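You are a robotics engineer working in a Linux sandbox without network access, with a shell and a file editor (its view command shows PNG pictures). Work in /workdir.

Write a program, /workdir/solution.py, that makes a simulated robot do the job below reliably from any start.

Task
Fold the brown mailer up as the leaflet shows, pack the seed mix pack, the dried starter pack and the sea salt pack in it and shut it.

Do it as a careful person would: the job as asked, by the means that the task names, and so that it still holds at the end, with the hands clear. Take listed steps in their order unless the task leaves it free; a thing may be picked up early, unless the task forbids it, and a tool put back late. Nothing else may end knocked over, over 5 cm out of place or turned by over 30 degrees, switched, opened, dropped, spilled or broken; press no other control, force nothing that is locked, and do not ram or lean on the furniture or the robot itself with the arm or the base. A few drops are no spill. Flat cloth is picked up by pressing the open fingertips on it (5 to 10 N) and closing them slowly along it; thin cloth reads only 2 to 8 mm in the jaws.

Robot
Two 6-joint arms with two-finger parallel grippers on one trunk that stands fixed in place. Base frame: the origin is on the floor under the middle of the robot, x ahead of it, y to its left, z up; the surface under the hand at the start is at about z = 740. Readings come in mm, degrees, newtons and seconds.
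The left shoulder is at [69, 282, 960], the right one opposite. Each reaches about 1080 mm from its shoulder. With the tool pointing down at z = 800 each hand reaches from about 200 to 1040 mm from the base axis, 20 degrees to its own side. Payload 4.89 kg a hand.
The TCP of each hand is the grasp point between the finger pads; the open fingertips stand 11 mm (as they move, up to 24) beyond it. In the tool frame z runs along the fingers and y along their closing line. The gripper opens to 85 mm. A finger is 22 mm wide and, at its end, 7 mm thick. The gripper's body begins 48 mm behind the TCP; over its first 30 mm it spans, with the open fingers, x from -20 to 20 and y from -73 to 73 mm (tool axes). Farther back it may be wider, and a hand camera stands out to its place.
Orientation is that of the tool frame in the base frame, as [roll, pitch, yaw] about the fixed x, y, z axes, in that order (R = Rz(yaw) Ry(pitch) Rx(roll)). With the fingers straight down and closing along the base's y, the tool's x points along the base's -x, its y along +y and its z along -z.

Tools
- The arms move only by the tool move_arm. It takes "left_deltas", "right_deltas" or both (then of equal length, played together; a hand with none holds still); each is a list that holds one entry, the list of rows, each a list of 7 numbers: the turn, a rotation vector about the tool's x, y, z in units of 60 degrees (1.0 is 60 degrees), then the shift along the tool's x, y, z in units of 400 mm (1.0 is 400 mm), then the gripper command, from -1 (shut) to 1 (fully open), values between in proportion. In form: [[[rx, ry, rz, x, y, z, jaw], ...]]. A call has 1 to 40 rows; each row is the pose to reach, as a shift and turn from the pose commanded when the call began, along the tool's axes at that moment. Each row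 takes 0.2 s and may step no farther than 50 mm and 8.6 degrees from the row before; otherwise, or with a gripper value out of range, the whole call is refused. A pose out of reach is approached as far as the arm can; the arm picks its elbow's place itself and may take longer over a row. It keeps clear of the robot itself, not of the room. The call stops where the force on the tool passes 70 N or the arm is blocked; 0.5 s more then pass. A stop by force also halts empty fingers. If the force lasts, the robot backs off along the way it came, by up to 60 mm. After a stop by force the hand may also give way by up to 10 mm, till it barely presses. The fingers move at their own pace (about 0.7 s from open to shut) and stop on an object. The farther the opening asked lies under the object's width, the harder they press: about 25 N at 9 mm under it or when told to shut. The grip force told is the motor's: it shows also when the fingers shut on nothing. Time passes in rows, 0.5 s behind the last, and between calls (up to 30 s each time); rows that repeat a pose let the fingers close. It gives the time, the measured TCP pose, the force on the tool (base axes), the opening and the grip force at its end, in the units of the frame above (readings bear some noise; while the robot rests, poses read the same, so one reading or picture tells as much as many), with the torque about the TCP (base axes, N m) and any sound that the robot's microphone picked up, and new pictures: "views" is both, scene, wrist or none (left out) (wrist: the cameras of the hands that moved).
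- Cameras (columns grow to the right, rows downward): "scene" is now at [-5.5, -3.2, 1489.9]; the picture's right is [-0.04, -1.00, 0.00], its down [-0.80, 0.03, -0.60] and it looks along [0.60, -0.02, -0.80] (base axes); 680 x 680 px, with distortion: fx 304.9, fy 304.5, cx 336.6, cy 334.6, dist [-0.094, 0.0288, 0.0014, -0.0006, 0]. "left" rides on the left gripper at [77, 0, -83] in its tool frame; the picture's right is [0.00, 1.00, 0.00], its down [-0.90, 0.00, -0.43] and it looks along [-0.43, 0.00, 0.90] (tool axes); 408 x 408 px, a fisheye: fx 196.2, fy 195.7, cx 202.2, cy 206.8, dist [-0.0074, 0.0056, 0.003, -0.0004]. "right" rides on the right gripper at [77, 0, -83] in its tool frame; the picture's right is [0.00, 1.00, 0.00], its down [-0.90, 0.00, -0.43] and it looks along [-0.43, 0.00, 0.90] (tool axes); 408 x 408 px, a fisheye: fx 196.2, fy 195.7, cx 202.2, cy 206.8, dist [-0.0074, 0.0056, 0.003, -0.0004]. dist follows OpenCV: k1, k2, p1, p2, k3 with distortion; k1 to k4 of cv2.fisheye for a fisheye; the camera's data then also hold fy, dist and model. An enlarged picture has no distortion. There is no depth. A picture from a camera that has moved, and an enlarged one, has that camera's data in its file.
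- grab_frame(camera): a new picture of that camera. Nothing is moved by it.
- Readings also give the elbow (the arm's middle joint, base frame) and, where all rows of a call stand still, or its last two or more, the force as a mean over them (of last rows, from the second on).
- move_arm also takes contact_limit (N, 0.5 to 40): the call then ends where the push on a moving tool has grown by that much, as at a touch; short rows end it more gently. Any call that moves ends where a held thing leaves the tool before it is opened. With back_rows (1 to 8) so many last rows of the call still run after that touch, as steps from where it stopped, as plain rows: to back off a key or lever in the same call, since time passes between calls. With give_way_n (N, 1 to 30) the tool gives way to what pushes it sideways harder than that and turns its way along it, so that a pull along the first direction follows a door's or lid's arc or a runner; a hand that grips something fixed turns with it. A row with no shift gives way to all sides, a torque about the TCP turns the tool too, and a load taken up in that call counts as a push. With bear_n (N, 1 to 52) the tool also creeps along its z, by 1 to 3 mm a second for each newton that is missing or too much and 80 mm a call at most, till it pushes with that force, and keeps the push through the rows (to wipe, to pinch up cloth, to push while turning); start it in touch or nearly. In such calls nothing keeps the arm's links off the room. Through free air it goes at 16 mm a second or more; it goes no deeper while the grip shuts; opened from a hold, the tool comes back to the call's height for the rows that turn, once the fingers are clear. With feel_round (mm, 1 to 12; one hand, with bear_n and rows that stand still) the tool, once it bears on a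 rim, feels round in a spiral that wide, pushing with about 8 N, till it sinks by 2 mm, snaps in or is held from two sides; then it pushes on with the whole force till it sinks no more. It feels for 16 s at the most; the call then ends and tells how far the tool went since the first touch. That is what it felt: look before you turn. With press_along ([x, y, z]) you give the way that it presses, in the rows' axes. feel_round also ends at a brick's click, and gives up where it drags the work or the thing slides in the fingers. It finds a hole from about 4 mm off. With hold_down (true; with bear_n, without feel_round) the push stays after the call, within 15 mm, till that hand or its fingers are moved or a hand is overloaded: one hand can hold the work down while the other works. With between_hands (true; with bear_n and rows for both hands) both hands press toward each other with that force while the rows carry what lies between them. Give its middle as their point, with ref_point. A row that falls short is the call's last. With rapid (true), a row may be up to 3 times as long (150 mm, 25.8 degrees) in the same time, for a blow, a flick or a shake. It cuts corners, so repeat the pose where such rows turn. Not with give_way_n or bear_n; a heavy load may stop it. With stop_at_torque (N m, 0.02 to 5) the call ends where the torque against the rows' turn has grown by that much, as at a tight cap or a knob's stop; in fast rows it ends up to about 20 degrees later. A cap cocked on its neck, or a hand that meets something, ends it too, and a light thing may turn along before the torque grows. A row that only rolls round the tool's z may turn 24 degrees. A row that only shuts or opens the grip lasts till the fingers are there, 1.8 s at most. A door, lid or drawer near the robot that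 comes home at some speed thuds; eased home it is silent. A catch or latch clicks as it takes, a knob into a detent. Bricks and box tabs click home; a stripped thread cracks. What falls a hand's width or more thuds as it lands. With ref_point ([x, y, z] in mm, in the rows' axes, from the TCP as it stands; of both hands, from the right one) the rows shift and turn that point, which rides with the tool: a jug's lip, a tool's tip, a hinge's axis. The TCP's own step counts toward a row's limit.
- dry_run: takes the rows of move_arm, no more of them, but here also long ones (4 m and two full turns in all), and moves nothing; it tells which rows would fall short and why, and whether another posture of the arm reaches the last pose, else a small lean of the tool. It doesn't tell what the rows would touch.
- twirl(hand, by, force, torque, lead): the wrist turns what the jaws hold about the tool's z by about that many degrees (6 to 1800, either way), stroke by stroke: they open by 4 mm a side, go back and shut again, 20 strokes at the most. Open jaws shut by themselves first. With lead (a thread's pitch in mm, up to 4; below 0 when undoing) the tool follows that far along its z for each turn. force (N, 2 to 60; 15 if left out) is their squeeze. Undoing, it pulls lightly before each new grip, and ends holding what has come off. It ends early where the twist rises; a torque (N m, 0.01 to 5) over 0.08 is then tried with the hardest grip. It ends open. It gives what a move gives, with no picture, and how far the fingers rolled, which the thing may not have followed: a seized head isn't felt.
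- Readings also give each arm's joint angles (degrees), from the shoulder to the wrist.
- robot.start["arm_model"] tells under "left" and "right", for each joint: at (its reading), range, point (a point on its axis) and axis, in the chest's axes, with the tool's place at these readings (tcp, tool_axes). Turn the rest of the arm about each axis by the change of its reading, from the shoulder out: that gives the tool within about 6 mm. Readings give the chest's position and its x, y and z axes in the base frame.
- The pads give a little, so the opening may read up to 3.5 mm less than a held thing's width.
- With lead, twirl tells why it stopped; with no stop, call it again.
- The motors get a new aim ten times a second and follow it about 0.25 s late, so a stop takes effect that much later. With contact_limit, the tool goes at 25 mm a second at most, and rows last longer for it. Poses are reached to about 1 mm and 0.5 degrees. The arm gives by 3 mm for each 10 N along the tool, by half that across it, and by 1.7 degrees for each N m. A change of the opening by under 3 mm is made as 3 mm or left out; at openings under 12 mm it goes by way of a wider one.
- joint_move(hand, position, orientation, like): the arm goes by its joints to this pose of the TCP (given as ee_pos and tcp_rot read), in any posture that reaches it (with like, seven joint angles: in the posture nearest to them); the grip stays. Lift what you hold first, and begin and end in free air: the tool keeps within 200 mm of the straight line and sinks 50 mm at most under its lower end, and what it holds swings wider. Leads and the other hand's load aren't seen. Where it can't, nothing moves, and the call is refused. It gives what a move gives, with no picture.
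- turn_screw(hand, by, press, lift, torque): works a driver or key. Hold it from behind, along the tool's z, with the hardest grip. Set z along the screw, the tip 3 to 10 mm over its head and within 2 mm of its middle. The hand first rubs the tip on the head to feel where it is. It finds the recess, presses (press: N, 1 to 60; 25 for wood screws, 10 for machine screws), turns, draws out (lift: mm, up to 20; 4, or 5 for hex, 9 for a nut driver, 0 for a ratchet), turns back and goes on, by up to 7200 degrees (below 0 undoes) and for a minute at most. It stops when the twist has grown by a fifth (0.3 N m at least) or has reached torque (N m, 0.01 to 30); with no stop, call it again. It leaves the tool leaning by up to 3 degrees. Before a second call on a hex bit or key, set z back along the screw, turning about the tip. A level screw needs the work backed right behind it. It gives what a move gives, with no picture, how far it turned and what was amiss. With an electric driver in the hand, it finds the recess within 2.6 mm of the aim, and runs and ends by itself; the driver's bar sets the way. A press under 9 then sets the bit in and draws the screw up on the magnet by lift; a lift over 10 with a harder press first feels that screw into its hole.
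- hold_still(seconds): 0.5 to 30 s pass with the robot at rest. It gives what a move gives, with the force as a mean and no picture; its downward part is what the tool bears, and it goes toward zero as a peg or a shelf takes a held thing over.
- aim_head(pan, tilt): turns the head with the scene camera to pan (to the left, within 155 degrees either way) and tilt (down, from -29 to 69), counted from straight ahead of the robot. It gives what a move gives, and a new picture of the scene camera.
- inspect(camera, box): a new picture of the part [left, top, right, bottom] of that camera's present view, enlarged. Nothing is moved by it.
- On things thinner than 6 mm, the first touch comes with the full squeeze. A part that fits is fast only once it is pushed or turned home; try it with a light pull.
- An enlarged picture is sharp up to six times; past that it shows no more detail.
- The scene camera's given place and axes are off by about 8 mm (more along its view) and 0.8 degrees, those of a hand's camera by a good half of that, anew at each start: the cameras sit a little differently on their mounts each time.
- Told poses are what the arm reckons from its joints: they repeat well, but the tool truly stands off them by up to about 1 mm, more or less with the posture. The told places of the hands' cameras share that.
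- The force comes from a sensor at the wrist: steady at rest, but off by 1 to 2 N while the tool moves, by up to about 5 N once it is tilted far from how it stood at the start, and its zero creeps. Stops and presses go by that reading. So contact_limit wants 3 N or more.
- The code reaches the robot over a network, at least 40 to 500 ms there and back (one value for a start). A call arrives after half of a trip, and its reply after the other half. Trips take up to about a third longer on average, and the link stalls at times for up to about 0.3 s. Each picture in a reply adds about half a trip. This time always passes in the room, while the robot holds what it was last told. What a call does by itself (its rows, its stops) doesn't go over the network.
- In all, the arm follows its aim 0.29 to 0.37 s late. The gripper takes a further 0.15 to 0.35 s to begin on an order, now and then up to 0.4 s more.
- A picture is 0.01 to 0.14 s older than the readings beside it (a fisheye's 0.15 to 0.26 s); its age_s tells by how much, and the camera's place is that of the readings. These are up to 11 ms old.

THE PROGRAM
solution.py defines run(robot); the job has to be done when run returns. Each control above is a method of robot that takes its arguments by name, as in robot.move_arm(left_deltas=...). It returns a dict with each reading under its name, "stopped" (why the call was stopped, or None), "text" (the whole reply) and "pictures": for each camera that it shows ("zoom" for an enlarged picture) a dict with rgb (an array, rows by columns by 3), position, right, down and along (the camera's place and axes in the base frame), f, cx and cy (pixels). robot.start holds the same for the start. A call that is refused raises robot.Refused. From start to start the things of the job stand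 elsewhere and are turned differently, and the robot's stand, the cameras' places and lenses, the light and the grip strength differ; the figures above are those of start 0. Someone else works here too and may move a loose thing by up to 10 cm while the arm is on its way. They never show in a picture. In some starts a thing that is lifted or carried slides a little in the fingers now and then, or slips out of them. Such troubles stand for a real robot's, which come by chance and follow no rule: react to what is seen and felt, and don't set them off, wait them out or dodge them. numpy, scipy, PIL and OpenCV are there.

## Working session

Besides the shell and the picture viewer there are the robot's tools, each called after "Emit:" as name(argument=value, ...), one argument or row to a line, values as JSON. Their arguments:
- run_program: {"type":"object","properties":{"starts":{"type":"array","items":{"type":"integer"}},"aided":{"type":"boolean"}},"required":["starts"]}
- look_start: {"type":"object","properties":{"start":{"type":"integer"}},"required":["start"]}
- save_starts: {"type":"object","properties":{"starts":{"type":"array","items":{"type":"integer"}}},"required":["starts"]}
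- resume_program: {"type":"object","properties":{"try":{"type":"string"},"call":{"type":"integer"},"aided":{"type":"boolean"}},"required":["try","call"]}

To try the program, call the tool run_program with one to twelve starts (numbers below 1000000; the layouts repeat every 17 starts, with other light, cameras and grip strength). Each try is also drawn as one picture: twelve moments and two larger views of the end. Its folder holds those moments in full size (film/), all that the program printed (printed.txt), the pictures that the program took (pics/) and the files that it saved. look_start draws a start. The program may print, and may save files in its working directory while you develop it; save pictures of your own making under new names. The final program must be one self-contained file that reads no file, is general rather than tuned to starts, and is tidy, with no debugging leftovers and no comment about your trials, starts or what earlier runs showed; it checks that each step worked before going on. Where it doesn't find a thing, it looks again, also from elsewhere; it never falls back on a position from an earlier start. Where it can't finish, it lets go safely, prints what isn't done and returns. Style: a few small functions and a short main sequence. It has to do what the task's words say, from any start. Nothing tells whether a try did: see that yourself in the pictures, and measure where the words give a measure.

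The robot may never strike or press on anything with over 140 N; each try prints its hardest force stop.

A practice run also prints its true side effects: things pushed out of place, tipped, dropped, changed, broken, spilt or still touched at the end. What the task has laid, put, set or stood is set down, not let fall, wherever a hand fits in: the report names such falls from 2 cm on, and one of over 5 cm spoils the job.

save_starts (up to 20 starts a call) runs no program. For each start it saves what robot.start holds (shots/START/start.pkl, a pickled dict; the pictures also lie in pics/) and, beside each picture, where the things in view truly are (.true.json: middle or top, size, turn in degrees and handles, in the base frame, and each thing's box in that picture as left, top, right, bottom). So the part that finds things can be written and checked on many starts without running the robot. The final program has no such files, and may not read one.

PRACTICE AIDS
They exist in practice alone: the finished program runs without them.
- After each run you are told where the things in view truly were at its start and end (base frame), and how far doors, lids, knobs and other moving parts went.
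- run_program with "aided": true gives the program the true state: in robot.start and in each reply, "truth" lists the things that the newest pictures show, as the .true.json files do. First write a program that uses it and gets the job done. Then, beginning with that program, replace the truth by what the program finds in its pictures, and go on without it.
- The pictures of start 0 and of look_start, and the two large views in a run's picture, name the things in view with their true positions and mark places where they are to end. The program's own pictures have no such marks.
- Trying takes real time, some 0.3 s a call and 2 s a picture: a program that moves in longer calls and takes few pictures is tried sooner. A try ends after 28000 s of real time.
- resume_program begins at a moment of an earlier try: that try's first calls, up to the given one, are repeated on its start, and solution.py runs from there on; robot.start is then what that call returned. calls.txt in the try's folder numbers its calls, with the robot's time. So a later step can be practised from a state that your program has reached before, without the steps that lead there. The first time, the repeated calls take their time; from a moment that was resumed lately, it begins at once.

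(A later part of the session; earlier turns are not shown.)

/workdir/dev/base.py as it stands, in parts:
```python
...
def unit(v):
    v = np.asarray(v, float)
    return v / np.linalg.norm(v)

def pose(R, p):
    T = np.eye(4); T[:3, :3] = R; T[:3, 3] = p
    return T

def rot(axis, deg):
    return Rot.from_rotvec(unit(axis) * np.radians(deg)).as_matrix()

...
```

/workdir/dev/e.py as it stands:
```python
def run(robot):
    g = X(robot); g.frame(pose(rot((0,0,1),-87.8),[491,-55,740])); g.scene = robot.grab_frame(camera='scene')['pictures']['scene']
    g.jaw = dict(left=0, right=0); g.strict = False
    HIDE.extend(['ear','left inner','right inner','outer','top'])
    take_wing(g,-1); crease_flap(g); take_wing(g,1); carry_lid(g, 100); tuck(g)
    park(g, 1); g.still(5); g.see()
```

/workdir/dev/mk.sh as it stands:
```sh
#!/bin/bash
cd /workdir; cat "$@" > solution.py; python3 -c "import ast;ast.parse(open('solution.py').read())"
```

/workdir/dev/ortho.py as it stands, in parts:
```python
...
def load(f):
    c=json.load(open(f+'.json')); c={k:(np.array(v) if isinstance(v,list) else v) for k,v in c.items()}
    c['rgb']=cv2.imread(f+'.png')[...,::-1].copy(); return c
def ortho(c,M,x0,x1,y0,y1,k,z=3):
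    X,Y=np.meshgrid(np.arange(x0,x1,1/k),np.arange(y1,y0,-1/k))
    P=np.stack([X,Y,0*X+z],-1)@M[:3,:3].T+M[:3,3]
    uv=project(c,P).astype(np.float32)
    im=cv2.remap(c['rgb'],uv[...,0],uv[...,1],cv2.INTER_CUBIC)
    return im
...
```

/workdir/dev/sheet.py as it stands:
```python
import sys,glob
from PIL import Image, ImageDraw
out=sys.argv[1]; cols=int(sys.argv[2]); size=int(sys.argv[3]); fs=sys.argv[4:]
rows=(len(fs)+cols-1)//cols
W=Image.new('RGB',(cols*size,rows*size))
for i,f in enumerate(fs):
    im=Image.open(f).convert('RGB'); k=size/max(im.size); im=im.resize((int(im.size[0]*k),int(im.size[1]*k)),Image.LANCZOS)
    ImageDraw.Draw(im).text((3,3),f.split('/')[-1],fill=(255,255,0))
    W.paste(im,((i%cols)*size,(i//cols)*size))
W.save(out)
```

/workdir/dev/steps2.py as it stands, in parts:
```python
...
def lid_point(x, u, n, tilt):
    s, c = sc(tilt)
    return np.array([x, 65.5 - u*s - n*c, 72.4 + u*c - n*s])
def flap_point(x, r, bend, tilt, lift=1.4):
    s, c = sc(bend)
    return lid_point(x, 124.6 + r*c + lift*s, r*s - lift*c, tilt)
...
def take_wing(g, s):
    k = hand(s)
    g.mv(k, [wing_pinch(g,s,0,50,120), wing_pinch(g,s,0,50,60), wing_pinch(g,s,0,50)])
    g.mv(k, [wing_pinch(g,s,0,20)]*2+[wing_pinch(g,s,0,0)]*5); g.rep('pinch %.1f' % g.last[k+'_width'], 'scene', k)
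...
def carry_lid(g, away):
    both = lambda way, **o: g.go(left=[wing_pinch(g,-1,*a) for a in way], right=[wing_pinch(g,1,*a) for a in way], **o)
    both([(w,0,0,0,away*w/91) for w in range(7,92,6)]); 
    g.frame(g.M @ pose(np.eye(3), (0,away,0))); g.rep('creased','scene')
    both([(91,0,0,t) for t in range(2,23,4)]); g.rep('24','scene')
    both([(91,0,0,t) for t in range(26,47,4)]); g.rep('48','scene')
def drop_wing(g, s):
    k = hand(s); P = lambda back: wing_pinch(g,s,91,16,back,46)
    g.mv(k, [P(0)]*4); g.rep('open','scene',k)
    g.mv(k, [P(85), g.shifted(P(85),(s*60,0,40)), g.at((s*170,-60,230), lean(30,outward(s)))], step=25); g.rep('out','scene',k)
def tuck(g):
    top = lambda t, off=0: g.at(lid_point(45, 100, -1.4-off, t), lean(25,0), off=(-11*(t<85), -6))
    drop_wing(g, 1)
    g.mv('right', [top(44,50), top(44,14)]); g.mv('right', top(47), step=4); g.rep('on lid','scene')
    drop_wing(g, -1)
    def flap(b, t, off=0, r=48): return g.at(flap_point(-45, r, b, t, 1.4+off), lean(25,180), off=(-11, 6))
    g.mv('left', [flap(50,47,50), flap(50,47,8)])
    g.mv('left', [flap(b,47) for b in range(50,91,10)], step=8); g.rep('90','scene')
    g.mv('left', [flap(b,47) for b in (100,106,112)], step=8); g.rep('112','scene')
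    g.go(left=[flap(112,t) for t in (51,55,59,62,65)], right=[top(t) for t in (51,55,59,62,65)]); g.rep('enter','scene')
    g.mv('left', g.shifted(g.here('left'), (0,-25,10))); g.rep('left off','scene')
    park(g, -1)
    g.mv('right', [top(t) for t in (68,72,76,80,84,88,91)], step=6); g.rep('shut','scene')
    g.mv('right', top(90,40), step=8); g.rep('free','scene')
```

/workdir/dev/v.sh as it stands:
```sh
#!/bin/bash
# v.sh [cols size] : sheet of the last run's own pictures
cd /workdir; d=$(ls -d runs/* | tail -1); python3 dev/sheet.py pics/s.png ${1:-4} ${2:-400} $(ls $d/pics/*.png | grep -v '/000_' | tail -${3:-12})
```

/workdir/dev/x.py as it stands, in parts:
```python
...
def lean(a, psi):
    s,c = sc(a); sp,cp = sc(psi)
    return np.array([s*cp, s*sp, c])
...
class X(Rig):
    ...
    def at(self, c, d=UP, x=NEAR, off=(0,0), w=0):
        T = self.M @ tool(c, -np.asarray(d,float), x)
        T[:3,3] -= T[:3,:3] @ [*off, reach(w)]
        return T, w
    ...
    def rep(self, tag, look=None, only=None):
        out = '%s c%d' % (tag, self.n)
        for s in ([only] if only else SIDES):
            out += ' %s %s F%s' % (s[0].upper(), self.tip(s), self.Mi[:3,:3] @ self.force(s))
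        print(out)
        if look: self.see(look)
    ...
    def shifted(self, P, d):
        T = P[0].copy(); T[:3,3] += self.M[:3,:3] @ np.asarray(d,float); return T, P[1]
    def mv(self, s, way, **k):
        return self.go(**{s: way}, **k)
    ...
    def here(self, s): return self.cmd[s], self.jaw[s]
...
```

Emit:
resume_program(
  try="037_start12",
  call=258,
  aided=true,
)

```text
start 12: the program ran to its end; ended at 511 s after 51 calls; force stops 0; side effects: none; picture: runs/042_start12/film.png
truly, at the start (base frame, mm): brown mailer middle [484.0, -55.0, 741.0], turned -88.0 degrees; seed mix pack middle [812.0, 157.0, 748.0], turned 155.0 degrees; brown mailer inside top [488.0, -55.0, 743.0], turned -88.0 degrees; dried starter pack middle [470.0, 280.0, 748.0], turned 48.0 degrees; sea salt pack middle [562.0, -411.0, 748.0], turned 30.0 degrees; brown mailer right back ear middle [587.0, -186.0, 741.0], turned to 0.0 degrees (shut 90.0, open 0.0); brown mailer right inner wall middle [492.0, -276.0, 741.0], turned to 0.0 degrees (shut 90.0, open 0.0); brown mailer right wall top middle [490.0, -238.0, 741.0], turned to 0.0 degrees (shut 90.0, open 0.0); brown mailer right lid wing middle [686.0, -172.0, 741.0], turned to 0.0 degrees (shut 90.0, open 0.0); brown mailer right outer wall middle [489.0, -199.0, 741.0], turned to 0.0 degrees (shut 90.0, open 0.0); brown mailer left inner wall middle [477.0, 166.0, 741.0], turned to 0.0 degrees (shut 90.0, open 0.0); brown mailer left back ear middle [578.0, 82.0, 741.0], turned to 0.0 degrees (shut 90.0, open 0.0); brown mailer left wall top middle [479.0, 128.0, 741.0], turned to 0.0 degrees (shut 90.0, open 0.0); brown mailer left outer wall middle [480.0, 89.0, 741.0],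 turned to 0.0 degrees (shut 90.0, open 0.0); brown mailer left lid wing middle [678.0, 75.0, 741.0], turned to 0.0 degrees (shut 90.0, open 0.0); brown mailer right front ear middle [391.0, -192.0, 741.0], turned to 0.0 degrees (shut 90.0, open 0.0)
truly, at the end (base frame, mm): brown mailer middle [616.0, -57.0, 741.0], turned -97.0 degrees; seed mix pack middle [812.0, 156.0, 748.0], turned 160.0 degrees; dried starter pack middle [621.0, 7.0, 751.0], turned -6.0 degrees; sea salt pack middle [611.0, -58.0, 751.0], turned -6.0 degrees; brown mailer right wall top middle [604.0, -161.0, 813.0], turned to 77.8 degrees (shut 90.0, open 0.0); brown mailer right lid wing middle [599.0, -153.0, 807.0], turned to 88.8 degrees (shut 90.0, open 0.0); brown mailer left wall top middle [628.0, 48.0, 813.0], turned to 87.3 degrees (shut 90.0, open 0.0); brown mailer left lid wing middle [621.0, 41.0, 807.0], turned to 88.8 degrees (shut 90.0, open 0.0); brown mailer right outer wall middle [603.0, -165.0, 777.0], turned to 89.7 degrees (shut 90.0, open 0.0); brown mailer right inner wall middle [604.0, -158.0, 779.0], turned to 101.5 degrees (shut 90.0, open 0.0); brown mailer right back ear middle [638.0, -165.0, 775.0], turned to 89.6 degrees (shut 90.0, open 0.0); brown mailer right front ear middle [569.0, -157.0, 775.0], turned to 89.6 degrees (shut 90.0, open 0.0); brown mailer left front ear middle [593.0, 51.0, 775.0], turned to 89.6 degrees (shut 90.0, open 0.0); brown mailer left outer wall middle [628.0, 51.0, 777.0], turned to 89.6 degrees (shut 90.0, open 0.0); brown mailer left inner wall middle [627.0, 44.0, 778.0], turned to 92.1 degrees (shut 90.0, open 0.0); brown mailer lid middle [619.0, -57.0, 832.0], turned to 71.0 degrees (shut 90.0, open 0.0)
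truly, parts that move: brown mailer right back ear turns from 90 (shut) to 0 (open) degrees: 0 at the start, 0 to 89.6 on the way, 89.6 at the end; brown mailer right inner wall turns from 90 (shut) to 0 (open) degrees: 0 at the start, 0 to 101.5 on the way, 101.5 at the end; brown mailer right wall top turns from 90 (shut) to 0 (open) degrees: 0 at the start, 0 to 78 on the way, 77.8 at the end; brown mailer right lid wing turns from 90 (shut) to 0 (open) degrees: 0 at the start, -0.4 to 90 on the way, 88.8 at the end; brown mailer right outer wall turns from 90 (shut) to 0 (open) degrees: 0 at the start, 0 to 89.7 on the way, 89.7 at the end; brown mailer left inner wall turns from 90 (shut) to 0 (open) degrees: 0 at the start, 0 to 92.1 on the way, 92.1 at the end; brown mailer left back ear turns from 90 (shut) to 0 (open) degrees: 0 at the start, 0 to 0 on the way, 0 at the end; brown mailer left wall top turns from 90 (shut) to 0 (open) degrees: 0 at the start, 0 to 87.3 on the way, 87.3 at the end
 3.2]
     box [492.0, -54.0, 742.0] -89.0 0 | BW=90 FW=89 LLW=1 L=1 RLW=0 TF=97
free c9 L [-139.2   66.8  152.5] F[ 1.2  1.3 -0.8] R [-61.8  54.3 302. ] F[0.1 0.3 0.1]
     box [493.0, -54.0, 741.0] -89.0 0 | BW=90 FW=89 LLW=1 L=0 RLW=0 TF=49
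pinch 3.0 c13 R [138.2  66.3 152.1] F[ 0.7  0.6 -0.4]
     box [494.0, -55.0, 741.0] -88.0 0 | LLW=1 L=0 RLW=-0 TF=49
creased c15 L [-96.7  24.8 153.2] F[ 0.5 -2.4  1.5] R [ 95.9  24.  152.4] F[0.6 0.3 3.2]
     box [585.0, -49.0, 748.0] -89.0 6 | LLW=92 L=6 RLW=90 TF=49
24 c17 L [-97.   -1.8 131.7] F[ 3.1 -0.6 -1. ] R [ 95.9  -2.4 131.5] F[0.  2.8 3.2]
     box [595.0, -50.0, 741.0] -89.0 0 | LLW=92 L=21 RLW=90 TF=49
48 c19 L [-96.4 -20.   98.7] F[ 4.1 -0.3 -1.3] R [ 96.3 -20.5  98.5] F[0.3 2.5 4.5]
     box [595.0, -50.0, 742.0] -89.0 0 | LLW=92 RLW=90 TF=49
open c21 R [ 95.9 -20.7  98.1] F[-0.2  1.7  0.6]
     box [595.0, -51.0, 742.0] -89.0 0 | LLW=91 RLW=88 TF=49
out c23 R [169.3 -59.8 230.1] F[ 0.2  0.2 -0.8]
     box [595.0, -51.0, 742.0] -88.0 0 | BW=91 FW=90 LLW=91 L=44 RLW=88 TF=49
on lid c26 L [-96.4 -20.   97.9] F[ 4.5 -0.8 -1.7] R [ 39.3 -16.7 147.5] F[0.6 2.9 8.8]
     box [593.0, -45.0, 747.0] -91.0 3 | FW=90 LLW=95 L=51 RLW=88 TF=49
open c28 L [-96.8 -20.1  98.6] F[ 2.8  0.1 -2.2]
     box [590.0, -53.0, 741.0] -92.0 0 | FW=90 LLW=88 L=51 RLW=88 TF=42
out c30 L [-170.2  -60.   229.6] F[ 1.6  0.7 -1.2]
     box [589.0, -53.0, 741.0] -92.0 0 | BW=91 FW=90 LLW=88 L=51 RLW=88 TF=42
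90 c33 L [-40.4 -70.4 126.1] F[ 1.9 -0.4  1.9] R [ 39.1 -17.5 143.5] F[ 0.2  0.7 -0.3]
     box [594.0, -53.0, 741.0] -94.0 0 | FW=90 LLW=88 L=53 RLW=88 TF=75
112 c35 L [-39.8 -54.7 116.3] F[ 1.  -1.1  1.9] R [ 39.1 -17.5 143.6] F[-0.2  0.8 -0.3]
     box [612.0, -57.0, 741.0] -97.0 0 | FW=90 LLW=88 L=57 RLW=88 TF=76
enter c37 L [-39.8 -61.7  79.9] F[ 0.7 -0.9  1.4] R [ 38.8 -35.8 118. ] F[ 0.1 -0.  -0.1]
     box [613.0, -57.0, 741.0] -97.0 0 | FW=90 LLW=89 L=71 RLW=89 TF=75
left off c39 L [-40.4 -86.4  89.7] F[ 2.   0.8 -0.6] R [ 38.9 -35.7 118.3] F[0.3 0.8 0.3]
     box [613.0, -57.0, 741.0] -97.0 0 | FW=90 LLW=89 L=69 RLW=89 TF=50
shut c43 L [-230.9   -0.1  170.1] F[ 1.6  0.  -0.6] R [ 39.8 -35.4  78.7] F[-0.3 -4.6 13.6]
     box [616.0, -57.0, 741.0] -97.0 0 | BW=91 FW=91 LLW=89 L=87 RLW=89 TF=38
free c45 L [-230.9    0.3  169.8] F[ 1.3  0.1 -0.8] R [ 39.1 -34.8 115.1] F[ 0.3 -0.1 -0.3]
     box [616.0, -57.0, 741.0] -97.0 0 | BW=91 FW=91 LLW=89 L=71 RLW=89 TF=38
     box [616.0, -57.0, 741.0] -97.0 0 | LLW=89 L=71 RLW=89
```

```bash
cd /workdir && dev/v.sh 5 280 15
```

```text
(no output)
```

View /workdir/pics/s.png

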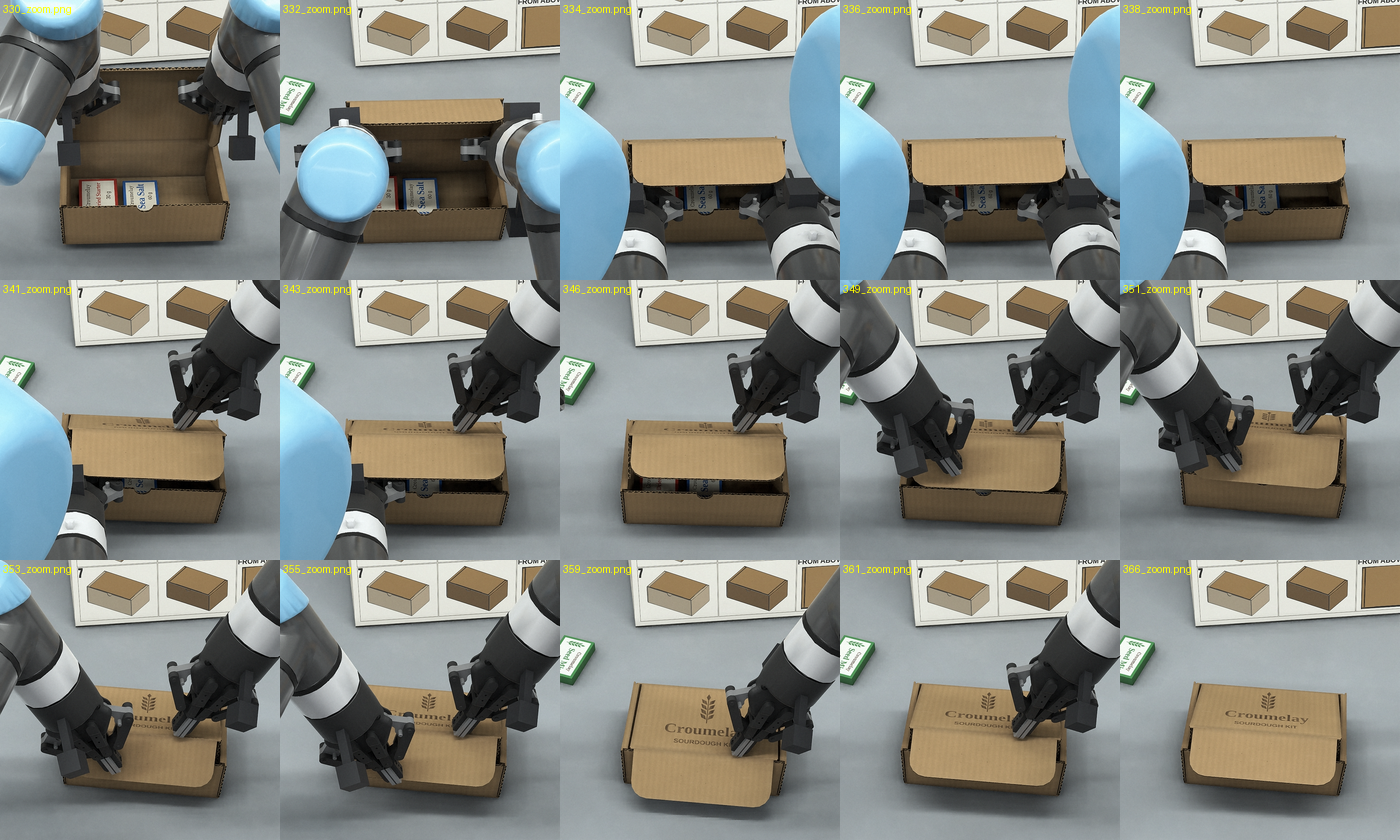

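```bash
cd /workdir && python3 - <<'EOF'
s=open('dev/steps2.py').read()
s=s[:s.index('def tuck')]+'''def span(g, a, b):
    """fingertips' inner edges at a (front) and b"""
    c = unit(b - a)
    return g.at((a+b)/2, np.cross((1,0,0), c), (-1,0,0), w=np.linalg.norm(b-a))
def tuck(g):
    drop_wing(g, 1)
    stop = lambda y, z: g.at((10,y,z), lean(25,0)*[0,1,1]+[0,.35,0], off=(11,0), w=85)
    g.mv('right', [g.at((150,60,230), lean(10,0), w=85), stop(90,200), stop(80,50)]); g.mv('right', stop(66,50), step=4); g.rep('backstop','scene','right')
    drop_wing(g, -1)
    S = lambda b, t, off=0, top=2, r=46: span(g, flap_point(-10, r, b, t, 1.4+off), lid_point(-10, 85, -1.4-top, t))
    g.mv('left', [g.shifted(S(45,40),(0,0,70))]*2+[S(45,40,8,6)]); g.rep('over','scene','left')
    g.mv('left', [S(b,46) for b in (50,60,70,80,90) for _ in range(2)], step=8); g.rep('90','scene')
    g.mv('left', [S(b,46) for b in (98,106,113) for _ in range(2)], step=8); g.rep('113','scene')
    g.mv('left', [S(113,t,0,0) for t in (50,54,58,61,64)]); g.rep('enter','scene')
    E = lambda t, y, z: span(g, np.array([-10.,y,z]), lid_point(-10, 85, -1.4, t))
    g.mv('left', [E(66,-60,83), E(69,-68,82), E(74,-76,81), E(80,-80,80)], step=4); g.rep('80','scene')
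    g.mv('left', [E(85,-82,78), E(90,-82,76), E(92,-82,74)], step=4); g.rep('shut','scene')
    g.mv('left', g.shifted(g.here('left'), (0,0,30)), step=6); g.rep('free','scene')
    g.mv('right', [stop(85,55), stop(95,170)])
'''
open('dev/steps2.py','w').write(s)
EOF
sed -i "s/park(g, 1); g.still/park(g, 1); park(g, -1); g.still/" dev/e.py
sed -i "s/take_wing(g,-1); crease_flap(g); take_wing(g,1); carry_lid(g, 100); tuck(g)/g.frame(g.M @ pose(np.eye(3), (0,100,0))); tuck(g)/" dev/e.py
dev/mk.sh dev/base.py dev/x.py dev/steps.py dev/steps2.py dev/e.py; sed -n '276,282p' runs/042*/calls.txt
```

```text
276 465.9 s move_arm
277 466.0 s inspect
278 467.9 s move_arm
279 468.0 s inspect
280 470.0 s move_arm
281 470.0 s inspect
282 474.2 s move_arm
```

Emit:
resume_program(
  try="042_start12",
  call=279,
  aided=true,
)

```text
start 12: the program crashed; ended at 488 s after 13 calls; force stops 0; side effects: none; picture: runs/043_start12/film.png
truly, at the start (base frame, mm): brown mailer middle [484.0, -55.0, 741.0], turned -88.0 degrees; seed mix pack middle [812.0, 157.0, 748.0], turned 155.0 degrees; brown mailer inside top [488.0, -55.0, 743.0], turned -88.0 degrees; dried starter pack middle [470.0, 280.0, 748.0], turned 48.0 degrees; sea salt pack middle [562.0, -411.0, 748.0], turned 30.0 degrees; brown mailer right back ear middle [587.0, -186.0, 741.0], turned to 0.0 degrees (shut 90.0, open 0.0); brown mailer right inner wall middle [492.0, -276.0, 741.0], turned to 0.0 degrees (shut 90.0, open 0.0); brown mailer right wall top middle [490.0, -238.0, 741.0], turned to 0.0 degrees (shut 90.0, open 0.0); brown mailer right lid wing middle [686.0, -172.0, 741.0], turned to 0.0 degrees (shut 90.0, open 0.0); brown mailer right outer wall middle [489.0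, -199.0, 741.0], turned to 0.0 degrees (shut 90.0, open 0.0); brown mailer left inner wall middle [477.0, 166.0, 741.0], turned to 0.0 degrees (shut 90.0, open 0.0); brown mailer left back ear middle [578.0, 82.0, 741.0], turned to 0.0 degrees (shut 90.0, open 0.0); brown mailer left wall top middle [479.0, 128.0, 741.0], turned to 0.0 degrees (shut 90.0, open 0.0); brown mailer left outer wall middle [480.0, 89.0, 741.0], turned to 0.0 degrees (shut 90.0, open 0.0); brown mailer left lid wing middle [678.0, 75.0, 741.0], turned to 0.0 degrees (shut 90.0, open 0.0); brown mailer right front ear middle [391.0, -192.0, 741.0], turned to 0.0 degrees (shut 90.0, open 0.0)
truly, at the end (base frame, mm): brown mailer middle [590.0, -51.0, 741.0], turned -89.0 degrees; seed mix pack middle [812.0, 156.0, 748.0], turned 160.0 degrees; brown mailer inside top [594.0, -51.0, 743.0], turned -89.0 degrees; dried starter pack middle [589.0, 9.0, 751.0], turned 2.0 degrees; sea salt pack middle [587.0, -52.0, 751.0], turned 1.0 degrees; brown mailer back wall middle [653.0, -49.0, 777.0], turned to 91.1 degrees (shut 90.0, open 0.0); brown mailer tuck flap middle [566.0, -52.0, 932.0], turned to 49.1 degrees (shut 90.0, open 0.0); brown mailer lid middle [625.0, -50.0, 868.0], turned to 25.3 degrees (shut 90.0, open 0.0); brown mailer right back ear middle [627.0, -155.0, 775.0], turned to 89.6 degrees (shut 90.0, open 0.0); brown mailer right inner wall middle [592.0, -152.0, 779.0], turned to 101.4 degrees (shut 90.0, open 0.0); brown mailer right wall top middle [593.0, -156.0, 813.0], turned to 77.9 degrees (shut 90.0, open 0.0); brown mailer right outer wall middle [593.0, -159.0, 777.0], turned to 89.7 degrees (shut 90.0, open 0.0); brown mailer right lid wing middle [603.0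, -150.0, 857.0], turned to 85.5 degrees (shut 90.0, open 0.0); brown mailer left inner wall middle [588.0, 50.0, 778.0], turned to 92.1 degrees (shut 90.0, open 0.0); brown mailer left wall top middle [587.0, 54.0, 813.0], turned to 87.3 degrees (shut 90.0, open 0.0); brown mailer left lid wing middle [598.0, 49.0, 857.0], turned to 84.6 degrees (shut 90.0, open 0.0)
truly, parts that move: brown mailer right back ear turns from 90 (shut) to 0 (open) degrees: 0 at the start, 0 to 89.6 on the way, 89.6 at the end; brown mailer right inner wall turns from 90 (shut) to 0 (open) degrees: 0 at the start, 0 to 101.4 on the way, 101.4 at the end; brown mailer right wall top turns from 90 (shut) to 0 (open) degrees: 0 at the start, 0 to 78 on the way, 77.9 at the end; brown mailer right lid wing turns from 90 (shut) to 0 (open) degrees: 0 at the start, -0.4 to 90 on the way, 85.5 at the end; brown mailer right outer wall turns from 90 (shut) to 0 (open) degrees: 0 at the start, 0 to 89.7 on the way, 89.7 at the end; brown mailer left inner wall turns from 90 (shut) to 0 (open) degrees: 0 at the start, 0 to 92.1 on the way, 92.1 at the end; brown mailer left back ear turns from 90 (shut) to 0 (open) degrees: 0 at the start, 0 to 0 on the way, 0 at the end; brown mailer left wall top turns from 90 (shut) to 0 (open) degrees: 0 at the start, 0 to 87.3 on the way, 87.3 at the end
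open c1 R [ 95.9 -20.8  97.8] F[-0.4  1.8  0.5]
     box [595.0, -51.0, 742.0] -89.0 0 | LLW=91 RLW=88 TF=49
out c3 R [169.6 -60.2 230. ] F[ 0.3 -0.  -0.4]
     box [595.0, -51.0, 742.0] -88.0 0 | BW=91 FW=90 LLW=91 L=44 RLW=88 TF=49
backstop c6 R [10.  77.1 46.1] F[ 2.3  4.8 -2. ]
     box [592.0, -50.0, 742.0] -89.0 0 | BW=91 FW=90 LLW=92 L=44 TF=49
open c8 L [-97.  -20.4  98. ] F[ 3.4 -0.3 -1.2]
     box [590.0, -51.0, 741.0] -89.0 0 | BW=91 FW=90 LLW=85 L=25
out c10 L [-170.1  -60.8  230.2] F[ 1.9  0.3 -1.5]
     box [590.0, -51.0, 741.0] -89.0 0 | BW=91 LLW=85 L=25 RLW=86
   !! c12 left hand out of reach, approached as far as the arm can: row 11 (row 11: the arm would meet the other arm; short by 12.0 mm and 6.0 degrees)
reach
```

```bash
cd /workdir && dev/v.sh 5 280 10
```

```text
(no output)
```

View /workdir/pics/s.png

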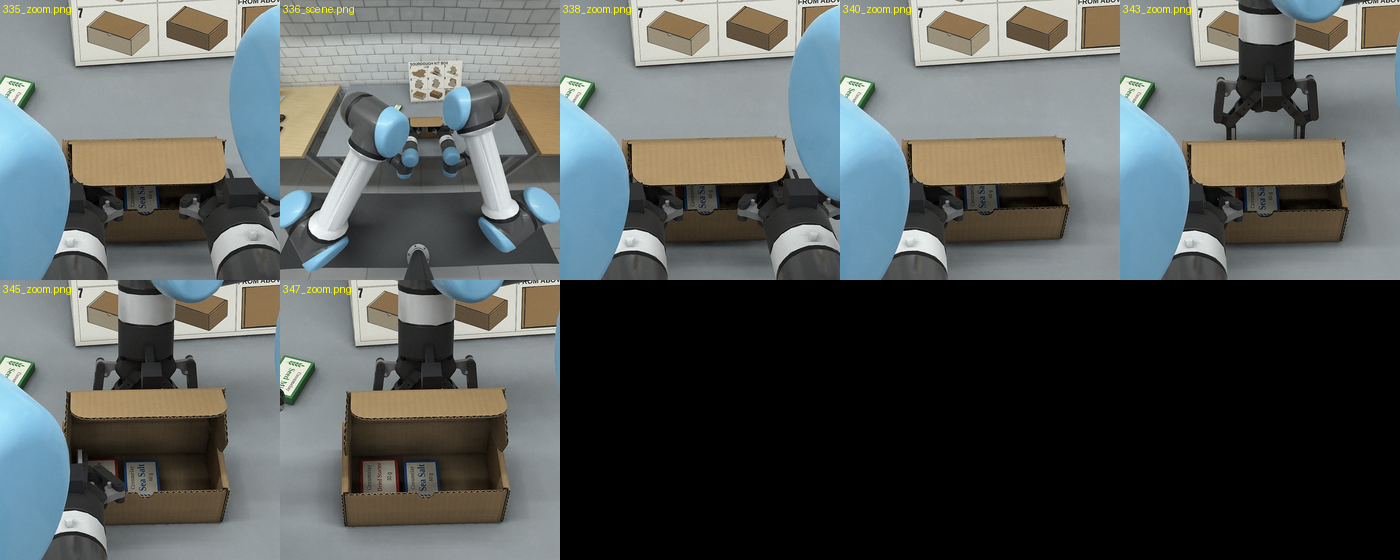

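```bash
cd /workdir && python3 - <<'EOF'
s=open('dev/steps2.py').read()
s=s.replace("np.cross((1,0,0), c), (-1,0,0), w=","np.cross((1,0,0), c) - [.36,0,0], (-1,0,0), (11,0), w=")
a=s.index("    stop = lambda y, z"); b=s.index("    S = lambda b, t")
s=s[:a]+'''    top = lambda t, off=0: g.at(lid_point(20, 105, -1.4-off, t), lean(25,0), off=(11, -6))
    g.mv('right', [top(44,50), top(44,14)]); g.mv('right', top(44,3), step=4); g.rep('on lid','scene')
    drop_wing(g, -1)
    g.mv('right', [top(t) for t in range(46,63,4)], step=6); g.rep('pushed','scene','right')
    g.mv('right', [top(t) for t in range(58,33,-6)]+[top(35,30)], step=10); g.rep('rest','scene','right')
    stop = lambda y, z: g.at((5,y,z), (.42,.38,1), off=(11,0), w=85)
    g.mv('right', [stop(95,170), stop(82,42)]); g.mv('right', stop(67,42), step=4); g.rep('backstop','scene','right')
'''+s[b:]
open('dev/steps2.py','w').write(s)
EOF
dev/mk.sh dev/base.py dev/x.py dev/steps.py dev/steps2.py dev/e.py
```

```text
(no output)
```

Emit:
resume_program(
  try="042_start12",
  call=279,
  aided=true,
)

```text
start 12: the program ran to its end; ended at 523 s after 39 calls; force stops 0; side effects: none; picture: runs/044_start12/film.png
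truly, at the start (base frame, mm): brown mailer middle [484.0, -55.0, 741.0], turned -88.0 degrees; seed mix pack middle [812.0, 157.0, 748.0], turned 155.0 degrees; brown mailer inside top [488.0, -55.0, 743.0], turned -88.0 degrees; dried starter pack middle [470.0, 280.0, 748.0], turned 48.0 degrees; sea salt pack middle [562.0, -411.0, 748.0], turned 30.0 degrees; brown mailer right back ear middle [587.0, -186.0, 741.0], turned to 0.0 degrees (shut 90.0, open 0.0); brown mailer right inner wall middle [492.0, -276.0, 741.0], turned to 0.0 degrees (shut 90.0, open 0.0); brown mailer right wall top middle [490.0, -238.0, 741.0], turned to 0.0 degrees (shut 90.0, open 0.0); brown mailer right lid wing middle [686.0, -172.0, 741.0], turned to 0.0 degrees (shut 90.0, open 0.0); brown mailer right outer wall middle [489.0, -199.0, 741.0], turned to 0.0 degrees (shut 90.0, open 0.0); brown mailer left inner wall middle [477.0, 166.0, 741.0], turned to 0.0 degrees (shut 90.0, open 0.0); brown mailer left back ear middle [578.0, 82.0, 741.0], turned to 0.0 degrees (shut 90.0, open 0.0); brown mailer left wall top middle [479.0, 128.0, 741.0], turned to 0.0 degrees (shut 90.0, open 0.0); brown mailer left outer wall middle [480.0, 89.0, 741.0], turned to 0.0 degrees (shut 90.0, open 0.0); brown mailer left lid wing middle [678.0, 75.0, 741.0], turned to 0.0 degrees (shut 90.0, open 0.0); brown mailer right front ear middle [391.0, -192.0, 741.0], turned to 0.0 degrees (shut 90.0, open 0.0)
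truly, at the end (base frame, mm): brown mailer middle [590.0, -52.0, 741.0], turned -88.0 degrees; seed mix pack middle [812.0, 156.0, 748.0], turned 160.0 degrees; brown mailer right wall top middle [594.0, -157.0, 813.0], turned to 77.9 degrees (shut 90.0, open 0.0); brown mailer left wall top middle [587.0, 53.0, 813.0], turned to 87.3 degrees (shut 90.0, open 0.0); brown mailer right outer wall middle [594.0, -161.0, 777.0], turned to 89.7 degrees (shut 90.0, open 0.0); brown mailer left outer wall middle [587.0, 56.0, 777.0], turned to 89.6 degrees (shut 90.0, open 0.0); brown mailer right lid wing middle [594.0, -149.0, 784.0], turned to 89.2 degrees (shut 90.0, open 0.0); brown mailer right inner wall middle [593.0, -153.0, 779.0], turned to 101.4 degrees (shut 90.0, open 0.0); brown mailer left lid wing middle [588.0, 45.0, 784.0], turned to 89.2 degrees (shut 90.0, open 0.0); brown mailer left inner wall middle [587.0, 49.0, 778.0], turned to 92.1 degrees (shut 90.0, open 0.0); brown mailer right front ear middle [558.0, -158.0, 776.0], turned to 89.6 degrees (shut 90.0, open 0.0); brown mailer left front ear middle [552.0, 52.0, 776.0], turned to 89.6 degrees (shut 90.0, open 0.0); brown mailer lid middle [591.0, -52.0, 810.0], turned to 90.8 degrees (shut 90.0, open 0.0); brown mailer back wall middle [654.0, -50.0, 777.0], turned to 91.1 degrees (shut 90.0, open 0.0); brown mailer tuck flap middle [529.0, -54.0, 776.0], turned to 88.9 degrees (shut 90.0, open 0.0); brown mailer front wall middle [526.0, -54.0, 777.0], turned to 89.2 degrees (shut 90.0, open 0.0)
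truly, parts that move: brown mailer right back ear turns from 90 (shut) to 0 (open) degrees: 0 at the start, 0 to 0 on the way, 0 at the end; brown mailer right inner wall turns from 90 (shut) to 0 (open) degrees: 0 at the start, 0 to 101.4 on the way, 101.4 at the end; brown mailer right wall top turns from 90 (shut) to 0 (open) degrees: 0 at the start, 0 to 77.9 on the way, 77.9 at the end; brown mailer right lid wing turns from 90 (shut) to 0 (open) degrees: 0 at the start, 0 to 89.9 on the way, 89.2 at the end; brown mailer right outer wall turns from 90 (shut) to 0 (open) degrees: 0 at the start, 0 to 89.7 on the way, 89.7 at the end; brown mailer left inner wall turns from 90 (shut) to 0 (open) degrees: 0 at the start, 0 to 92.1 on the way, 92.1 at the end; brown mailer left back ear turns from 90 (shut) to 0 (open) degrees: 0 at the start, 0 to 0 on the way, 0 at the end; brown mailer left wall top turns from 90 (shut) to 0 (open) degrees: 0 at the start, 0 to 87.3 on the way, 87.3 at the end
open c1 R [ 95.9 -20.8  97.8] F[-0.2  1.8  0.5]
     box [595.0, -51.0, 742.0] -89.0 0 | LLW=91 L=44 RLW=88 TF=49
out c3 R [169.7 -60.6 229.8] F[ 0.3 -0.1 -0.4]
     box [595.0, -51.0, 742.0] -88.0 0 | BW=91 FW=90 LLW=91 L=44 RLW=88 TF=49
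on lid c6 L [-97.  -19.8  98.8] F[ 3.1  0.7 -0.2] R [ 14.2   6.2 153. ] F[0.3 0.4 0. ]
     box [596.0, -50.0, 742.0] -88.0 0 | BW=91 FW=90 LLW=91 L=44 RLW=88 TF=49
open c8 L [-96.9 -20.3  98.2] F[ 4.   0.3 -0.5]
     box [596.0, -51.0, 741.0] -88.0 0 | BW=91 FW=90 LLW=88 L=42 RLW=88 TF=49
out c10 L [-170.3  -60.   229.8] F[ 1.3  0.9 -1.1]
     box [594.0, -51.0, 741.0] -88.0 0 | BW=91 FW=90 LLW=88 L=42 RLW=88 TF=49
pushed c12 R [ 13.7 -15.5 126.5] F[0.4 0.7 2.7]
     box [593.0, -52.0, 741.0] -89.0 0 | BW=91 FW=90 LLW=89 L=60 RLW=89 TF=49
rest c14 R [ 14.3  41.9 178.5] F[ 0.   0.2 -0.1]
     box [592.0, -52.0, 741.0] -89.0 0 | BW=91 FW=90 LLW=88 L=43 RLW=88 TF=49
backstop c17 R [ 2.3 77.1 38. ] F[ 0.2  0.5 -0.7]
     box [592.0, -52.0, 741.0] -89.0 0 | BW=91 FW=90 LLW=88 L=43 RLW=88
over c19 L [  0.5 -20.  165. ] F[-0.1  0.8  0.8]
     box [592.0, -52.0, 741.0] -88.0 0 | BW=91 LLW=88 L=43 RLW=88 TF=49
90 c21 L [ -0.2 -26.1 135.5] F[ 2.5 -1.9  2.3] R [ 2.8 76.8 38.3] F[ 0.1  1.4 -0.9]
     box [592.0, -52.0, 741.0] -88.0 0 | BW=91 FW=90 LLW=88 L=45 RLW=88 TF=89
113 c23 L [ -0.1 -19.  130. ] F[ 1.  -2.2  1.4] R [ 3.  77.3 38.6] F[ 0.6  2.6 -0.7]
     box [592.0, -52.0, 741.0] -88.0 0 | BW=91 FW=90 LLW=88 L=45 RLW=88 TF=112
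enter c25 L [ -0.3 -32.8 101. ] F[ 3.1 -1.3  1.8] R [ 3.  77.1 38.6] F[ 0.3  1.6 -0.5]
     box [592.0, -52.0, 741.0] -88.0 0 | BW=91 FW=90 LLW=89 L=61 RLW=89 TF=113
80 c27 L [ -0.3 -48.8  89.9] F[1.2 2.  2.3] R [ 2.9 76.8 38.4] F[ 0.4 -0.6 -0.7]
     box [591.0, -52.0, 741.0] -88.0 0 | BW=91 FW=89 LLW=89 L=77 RLW=89 TF=100
shut c29 L [ -0.1 -50.2  77.5] F[1.1 0.5 3.5] R [ 2.9 76.8 38.5] F[ 0.5 -0.4 -0.6]
     box [590.0, -52.0, 741.0] -88.0 0 | BW=91 FW=89 LLW=89 L=91 RLW=89 TF=89
free c31 L [  0.1 -50.1 106.4] F[ 1.5  0.3 -1.4] R [ 2.9 76.8 38.4] F[ 0.8 -0.4 -0.4]
     box [590.0, -52.0, 741.0] -88.0 0 | BW=91 FW=89 LLW=89 L=91 RLW=89 TF=89
     box [590.0, -52.0, 741.0] -88.0 0 | LLW=89 L=91 RLW=89
```

```bash
cd /workdir && dev/v.sh 5 280 10
```

```text
(no output)
```

View /workdir/pics/s.png

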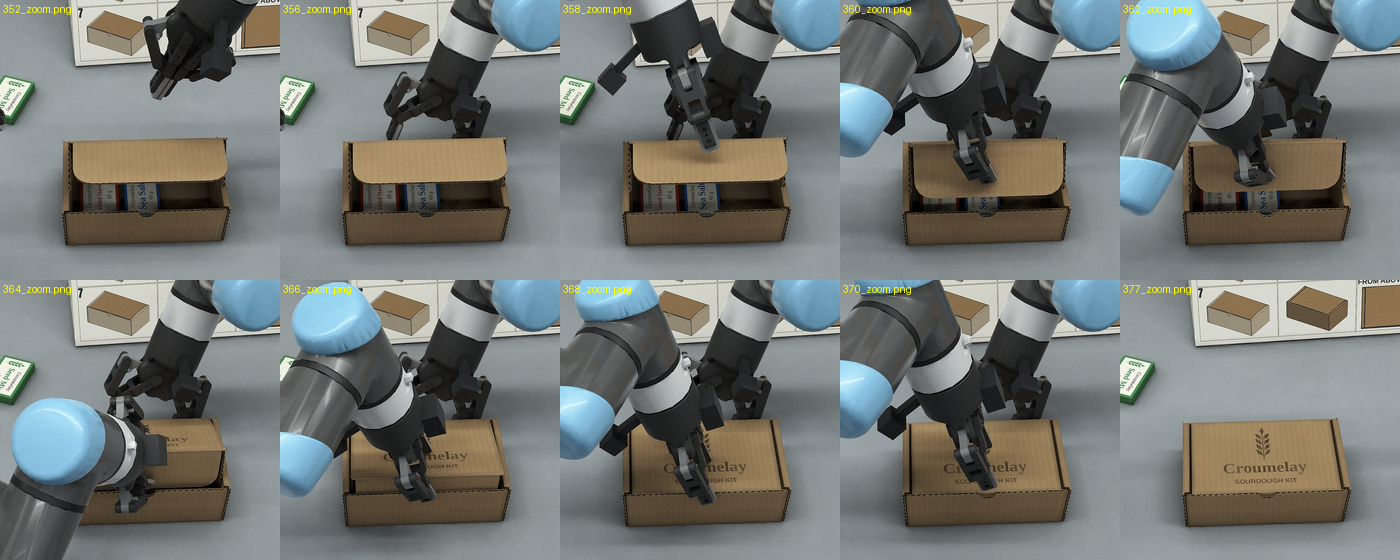

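```bash
cd /workdir
cp dev/steps2.py dev/steps2_ok.py; cat dev/ortho.py; python3 - <<'EOF'
import pickle,numpy as np
S=pickle.load(open('/workdir/shots/3/start.pkl','rb'))
print(S.keys()); print({k:(v if k!='rgb' else v.shape) for k,v in S['pictures']['scene'].items()}); print(S['text'][:1500])
import json,glob
f=sorted(glob.glob('/workdir/runs/044*/pics/*zoom.json'))[-1]; print(open(f).read())
from PIL import Image; print(Image.open(f.replace('.json','.png')).size)
EOF
```

```text
import sys,json; sys.path.insert(0,'dev')
from base import *
def load(f):
    c=json.load(open(f+'.json')); c={k:(np.array(v) if isinstance(v,list) else v) for k,v in c.items()}
    c['rgb']=cv2.imread(f+'.png')[...,::-1].copy(); return c
def ortho(c,M,x0,x1,y0,y1,k,z=3):
    X,Y=np.meshgrid(np.arange(x0,x1,1/k),np.arange(y1,y0,-1/k))
    P=np.stack([X,Y,0*X+z],-1)@M[:3,:3].T+M[:3,3]
    uv=project(c,P).astype(np.float32)
    im=cv2.remap(c['rgb'],uv[...,0],uv[...,1],cv2.INTER_CUBIC)
    return im
def grid(im,x0,x1,y0,y1,k,d=20):
    for x in range(int(np.ceil(x0/d)*d),x1,d):
        for y in range(int(np.ceil(y0/d)*d),y1,d):
            cv2.drawMarker(im,(int((x-x0)*k),int((y1-y)*k)),(255,0,0),cv2.MARKER_CROSS,5)
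        cv2.putText(im,str(x),(int((x-x0)*k)-10,12),0,0.4,(0,0,255))
    for y in range(int(np.ceil(y0/d)*d),y1,d): cv2.putText(im,str(y),(2,int((y1-y)*k)+4),0,0.4,(0,0,255))
    return im
if __name__=='__main__':
    M=pose(rot((0,0,1),-100.6),[648,32,740])
    a=grid(ortho(load('runs/003_start0/pics/003_zoom'),M,80,280,-150,90,4),80,280,-150,90,4)
    b=grid(ortho(load('runs/003_start0/pics/006_zoom'),M,60,260,10,340,4),60,260,10,340,4)
    W=np.zeros((1320,1600,3),np.uint8); W[:960,:800]=a; W[:,800:]=b
    cv2.imwrite('pics/s.png',W[...,::-1])
dict_keys(['stopped', 'text', 'clock', 'left_ee_pos', 'left_tcp_rot', 'left_force', 'left_ft_torque', 'left_width', 'left_finger_force', 'left_joint angles', 'left_elbow', 'right_ee_pos', 'right_tcp_rot', 'right_force', 'right_ft_torque', 'right_width', 'right_finger_force', 'right_joint angles', 'right_elbow', 'chest position', 'chest axes', 'head pan, tilt', 'pictures', 'arm_model'])
{'position': array([-5.0000e-01,  9.6000e+00,  1.4974e+03]), 'right': array([ 0.1116, -0.9937,  0.    ]), 'down': array([-0.7358, -0.0827, -0.6721]), 'along': array([ 0.6679,  0.075 , -0.7405]), 'f': 309.4, 'cx': 336.6, 'cy': 334.6, 'fy': 309.0, 'dist': array([-0.094 ,  0.0288,  0.0014, -0.0006,  0.    ]), 'model': 'radial', 'age_s': 0.03, 'rgb': (680, 680, 3)}
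clock: 0.0
left_ee_pos: [545.6, 336.4, 987.8]
left_tcp_rot: [-180.0, 0.0, 180.0]
left_force: [0.0, 0.0, 0.0]
left_ft_torque: [0.0, 0.0, 0.0]
left_width: 85.2
left_finger_force: 0.0
left_joint angles: [-6.0, 1.9, 0.0, 111.4, 113.2, 90.0, -6.0]
left_elbow: [75.1, 415.0, 1385.0]
right_ee_pos: [534.1, -170.9, 1017.8]
right_tcp_rot: [-180.0, 0.1, -179.9]
right_force: [0.0, 0.0, 0.0]
right_ft_torque: [0.0, 0.0, 0.0]
right_width: 85.2
right_finger_force: 0.1
right_joint angles: [13.2, 6.2, 0.0, 102.0, 108.3, 90.0, 13.2]
right_elbow: [103.1, -403.0, 1383.2]
chest position: [0.1, -0.1, 960.0]
chest axes: [[1.0, 0.0, 0.0], [0.0, 1.0, 0.0], [0.0, 0.0, 1.0]]
head pan, tilt: [6.4, 47.8]
{"position": [-7.0, -1.6, 1488.1], "right": [-0.0197, -0.9998, 0.0], "down": [-0.8117, 0.016, -0.5839], "along": [0.5838, -0.0115, -0.8118], "f": 1640.4, "cx": 274.1, "cy": 577.1, "age_s": 0.108}
(680, 680)
```

```bash
cd /workdir && cat > /tmp/o.py <<'EOF'
import sys; sys.path.insert(0,'/workdir/dev')
from ortho import *
ims=[]
M=pose(rot((0,0,1),-90),[0,0,740])
for s in range(17):
    c=load(f'/workdir/shots/{s}/pics/000_scene')
    im=ortho(c,M,-750,750,250,1150,0.25,0)
    cv2.putText(im,str(s),(3,14),0,0.5,(255,0,0),2); ims.append(im)
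while len(ims)%4: ims.append(ims[0]*0)
W=np.vstack([np.hstack(ims[i:i+4]) for i in range(0,len(ims),4)])
cv2.imwrite('/workdir/pics/s.png',W[...,::-1])
EOF
python3 /tmp/o.py
```

```text
(no output)
```

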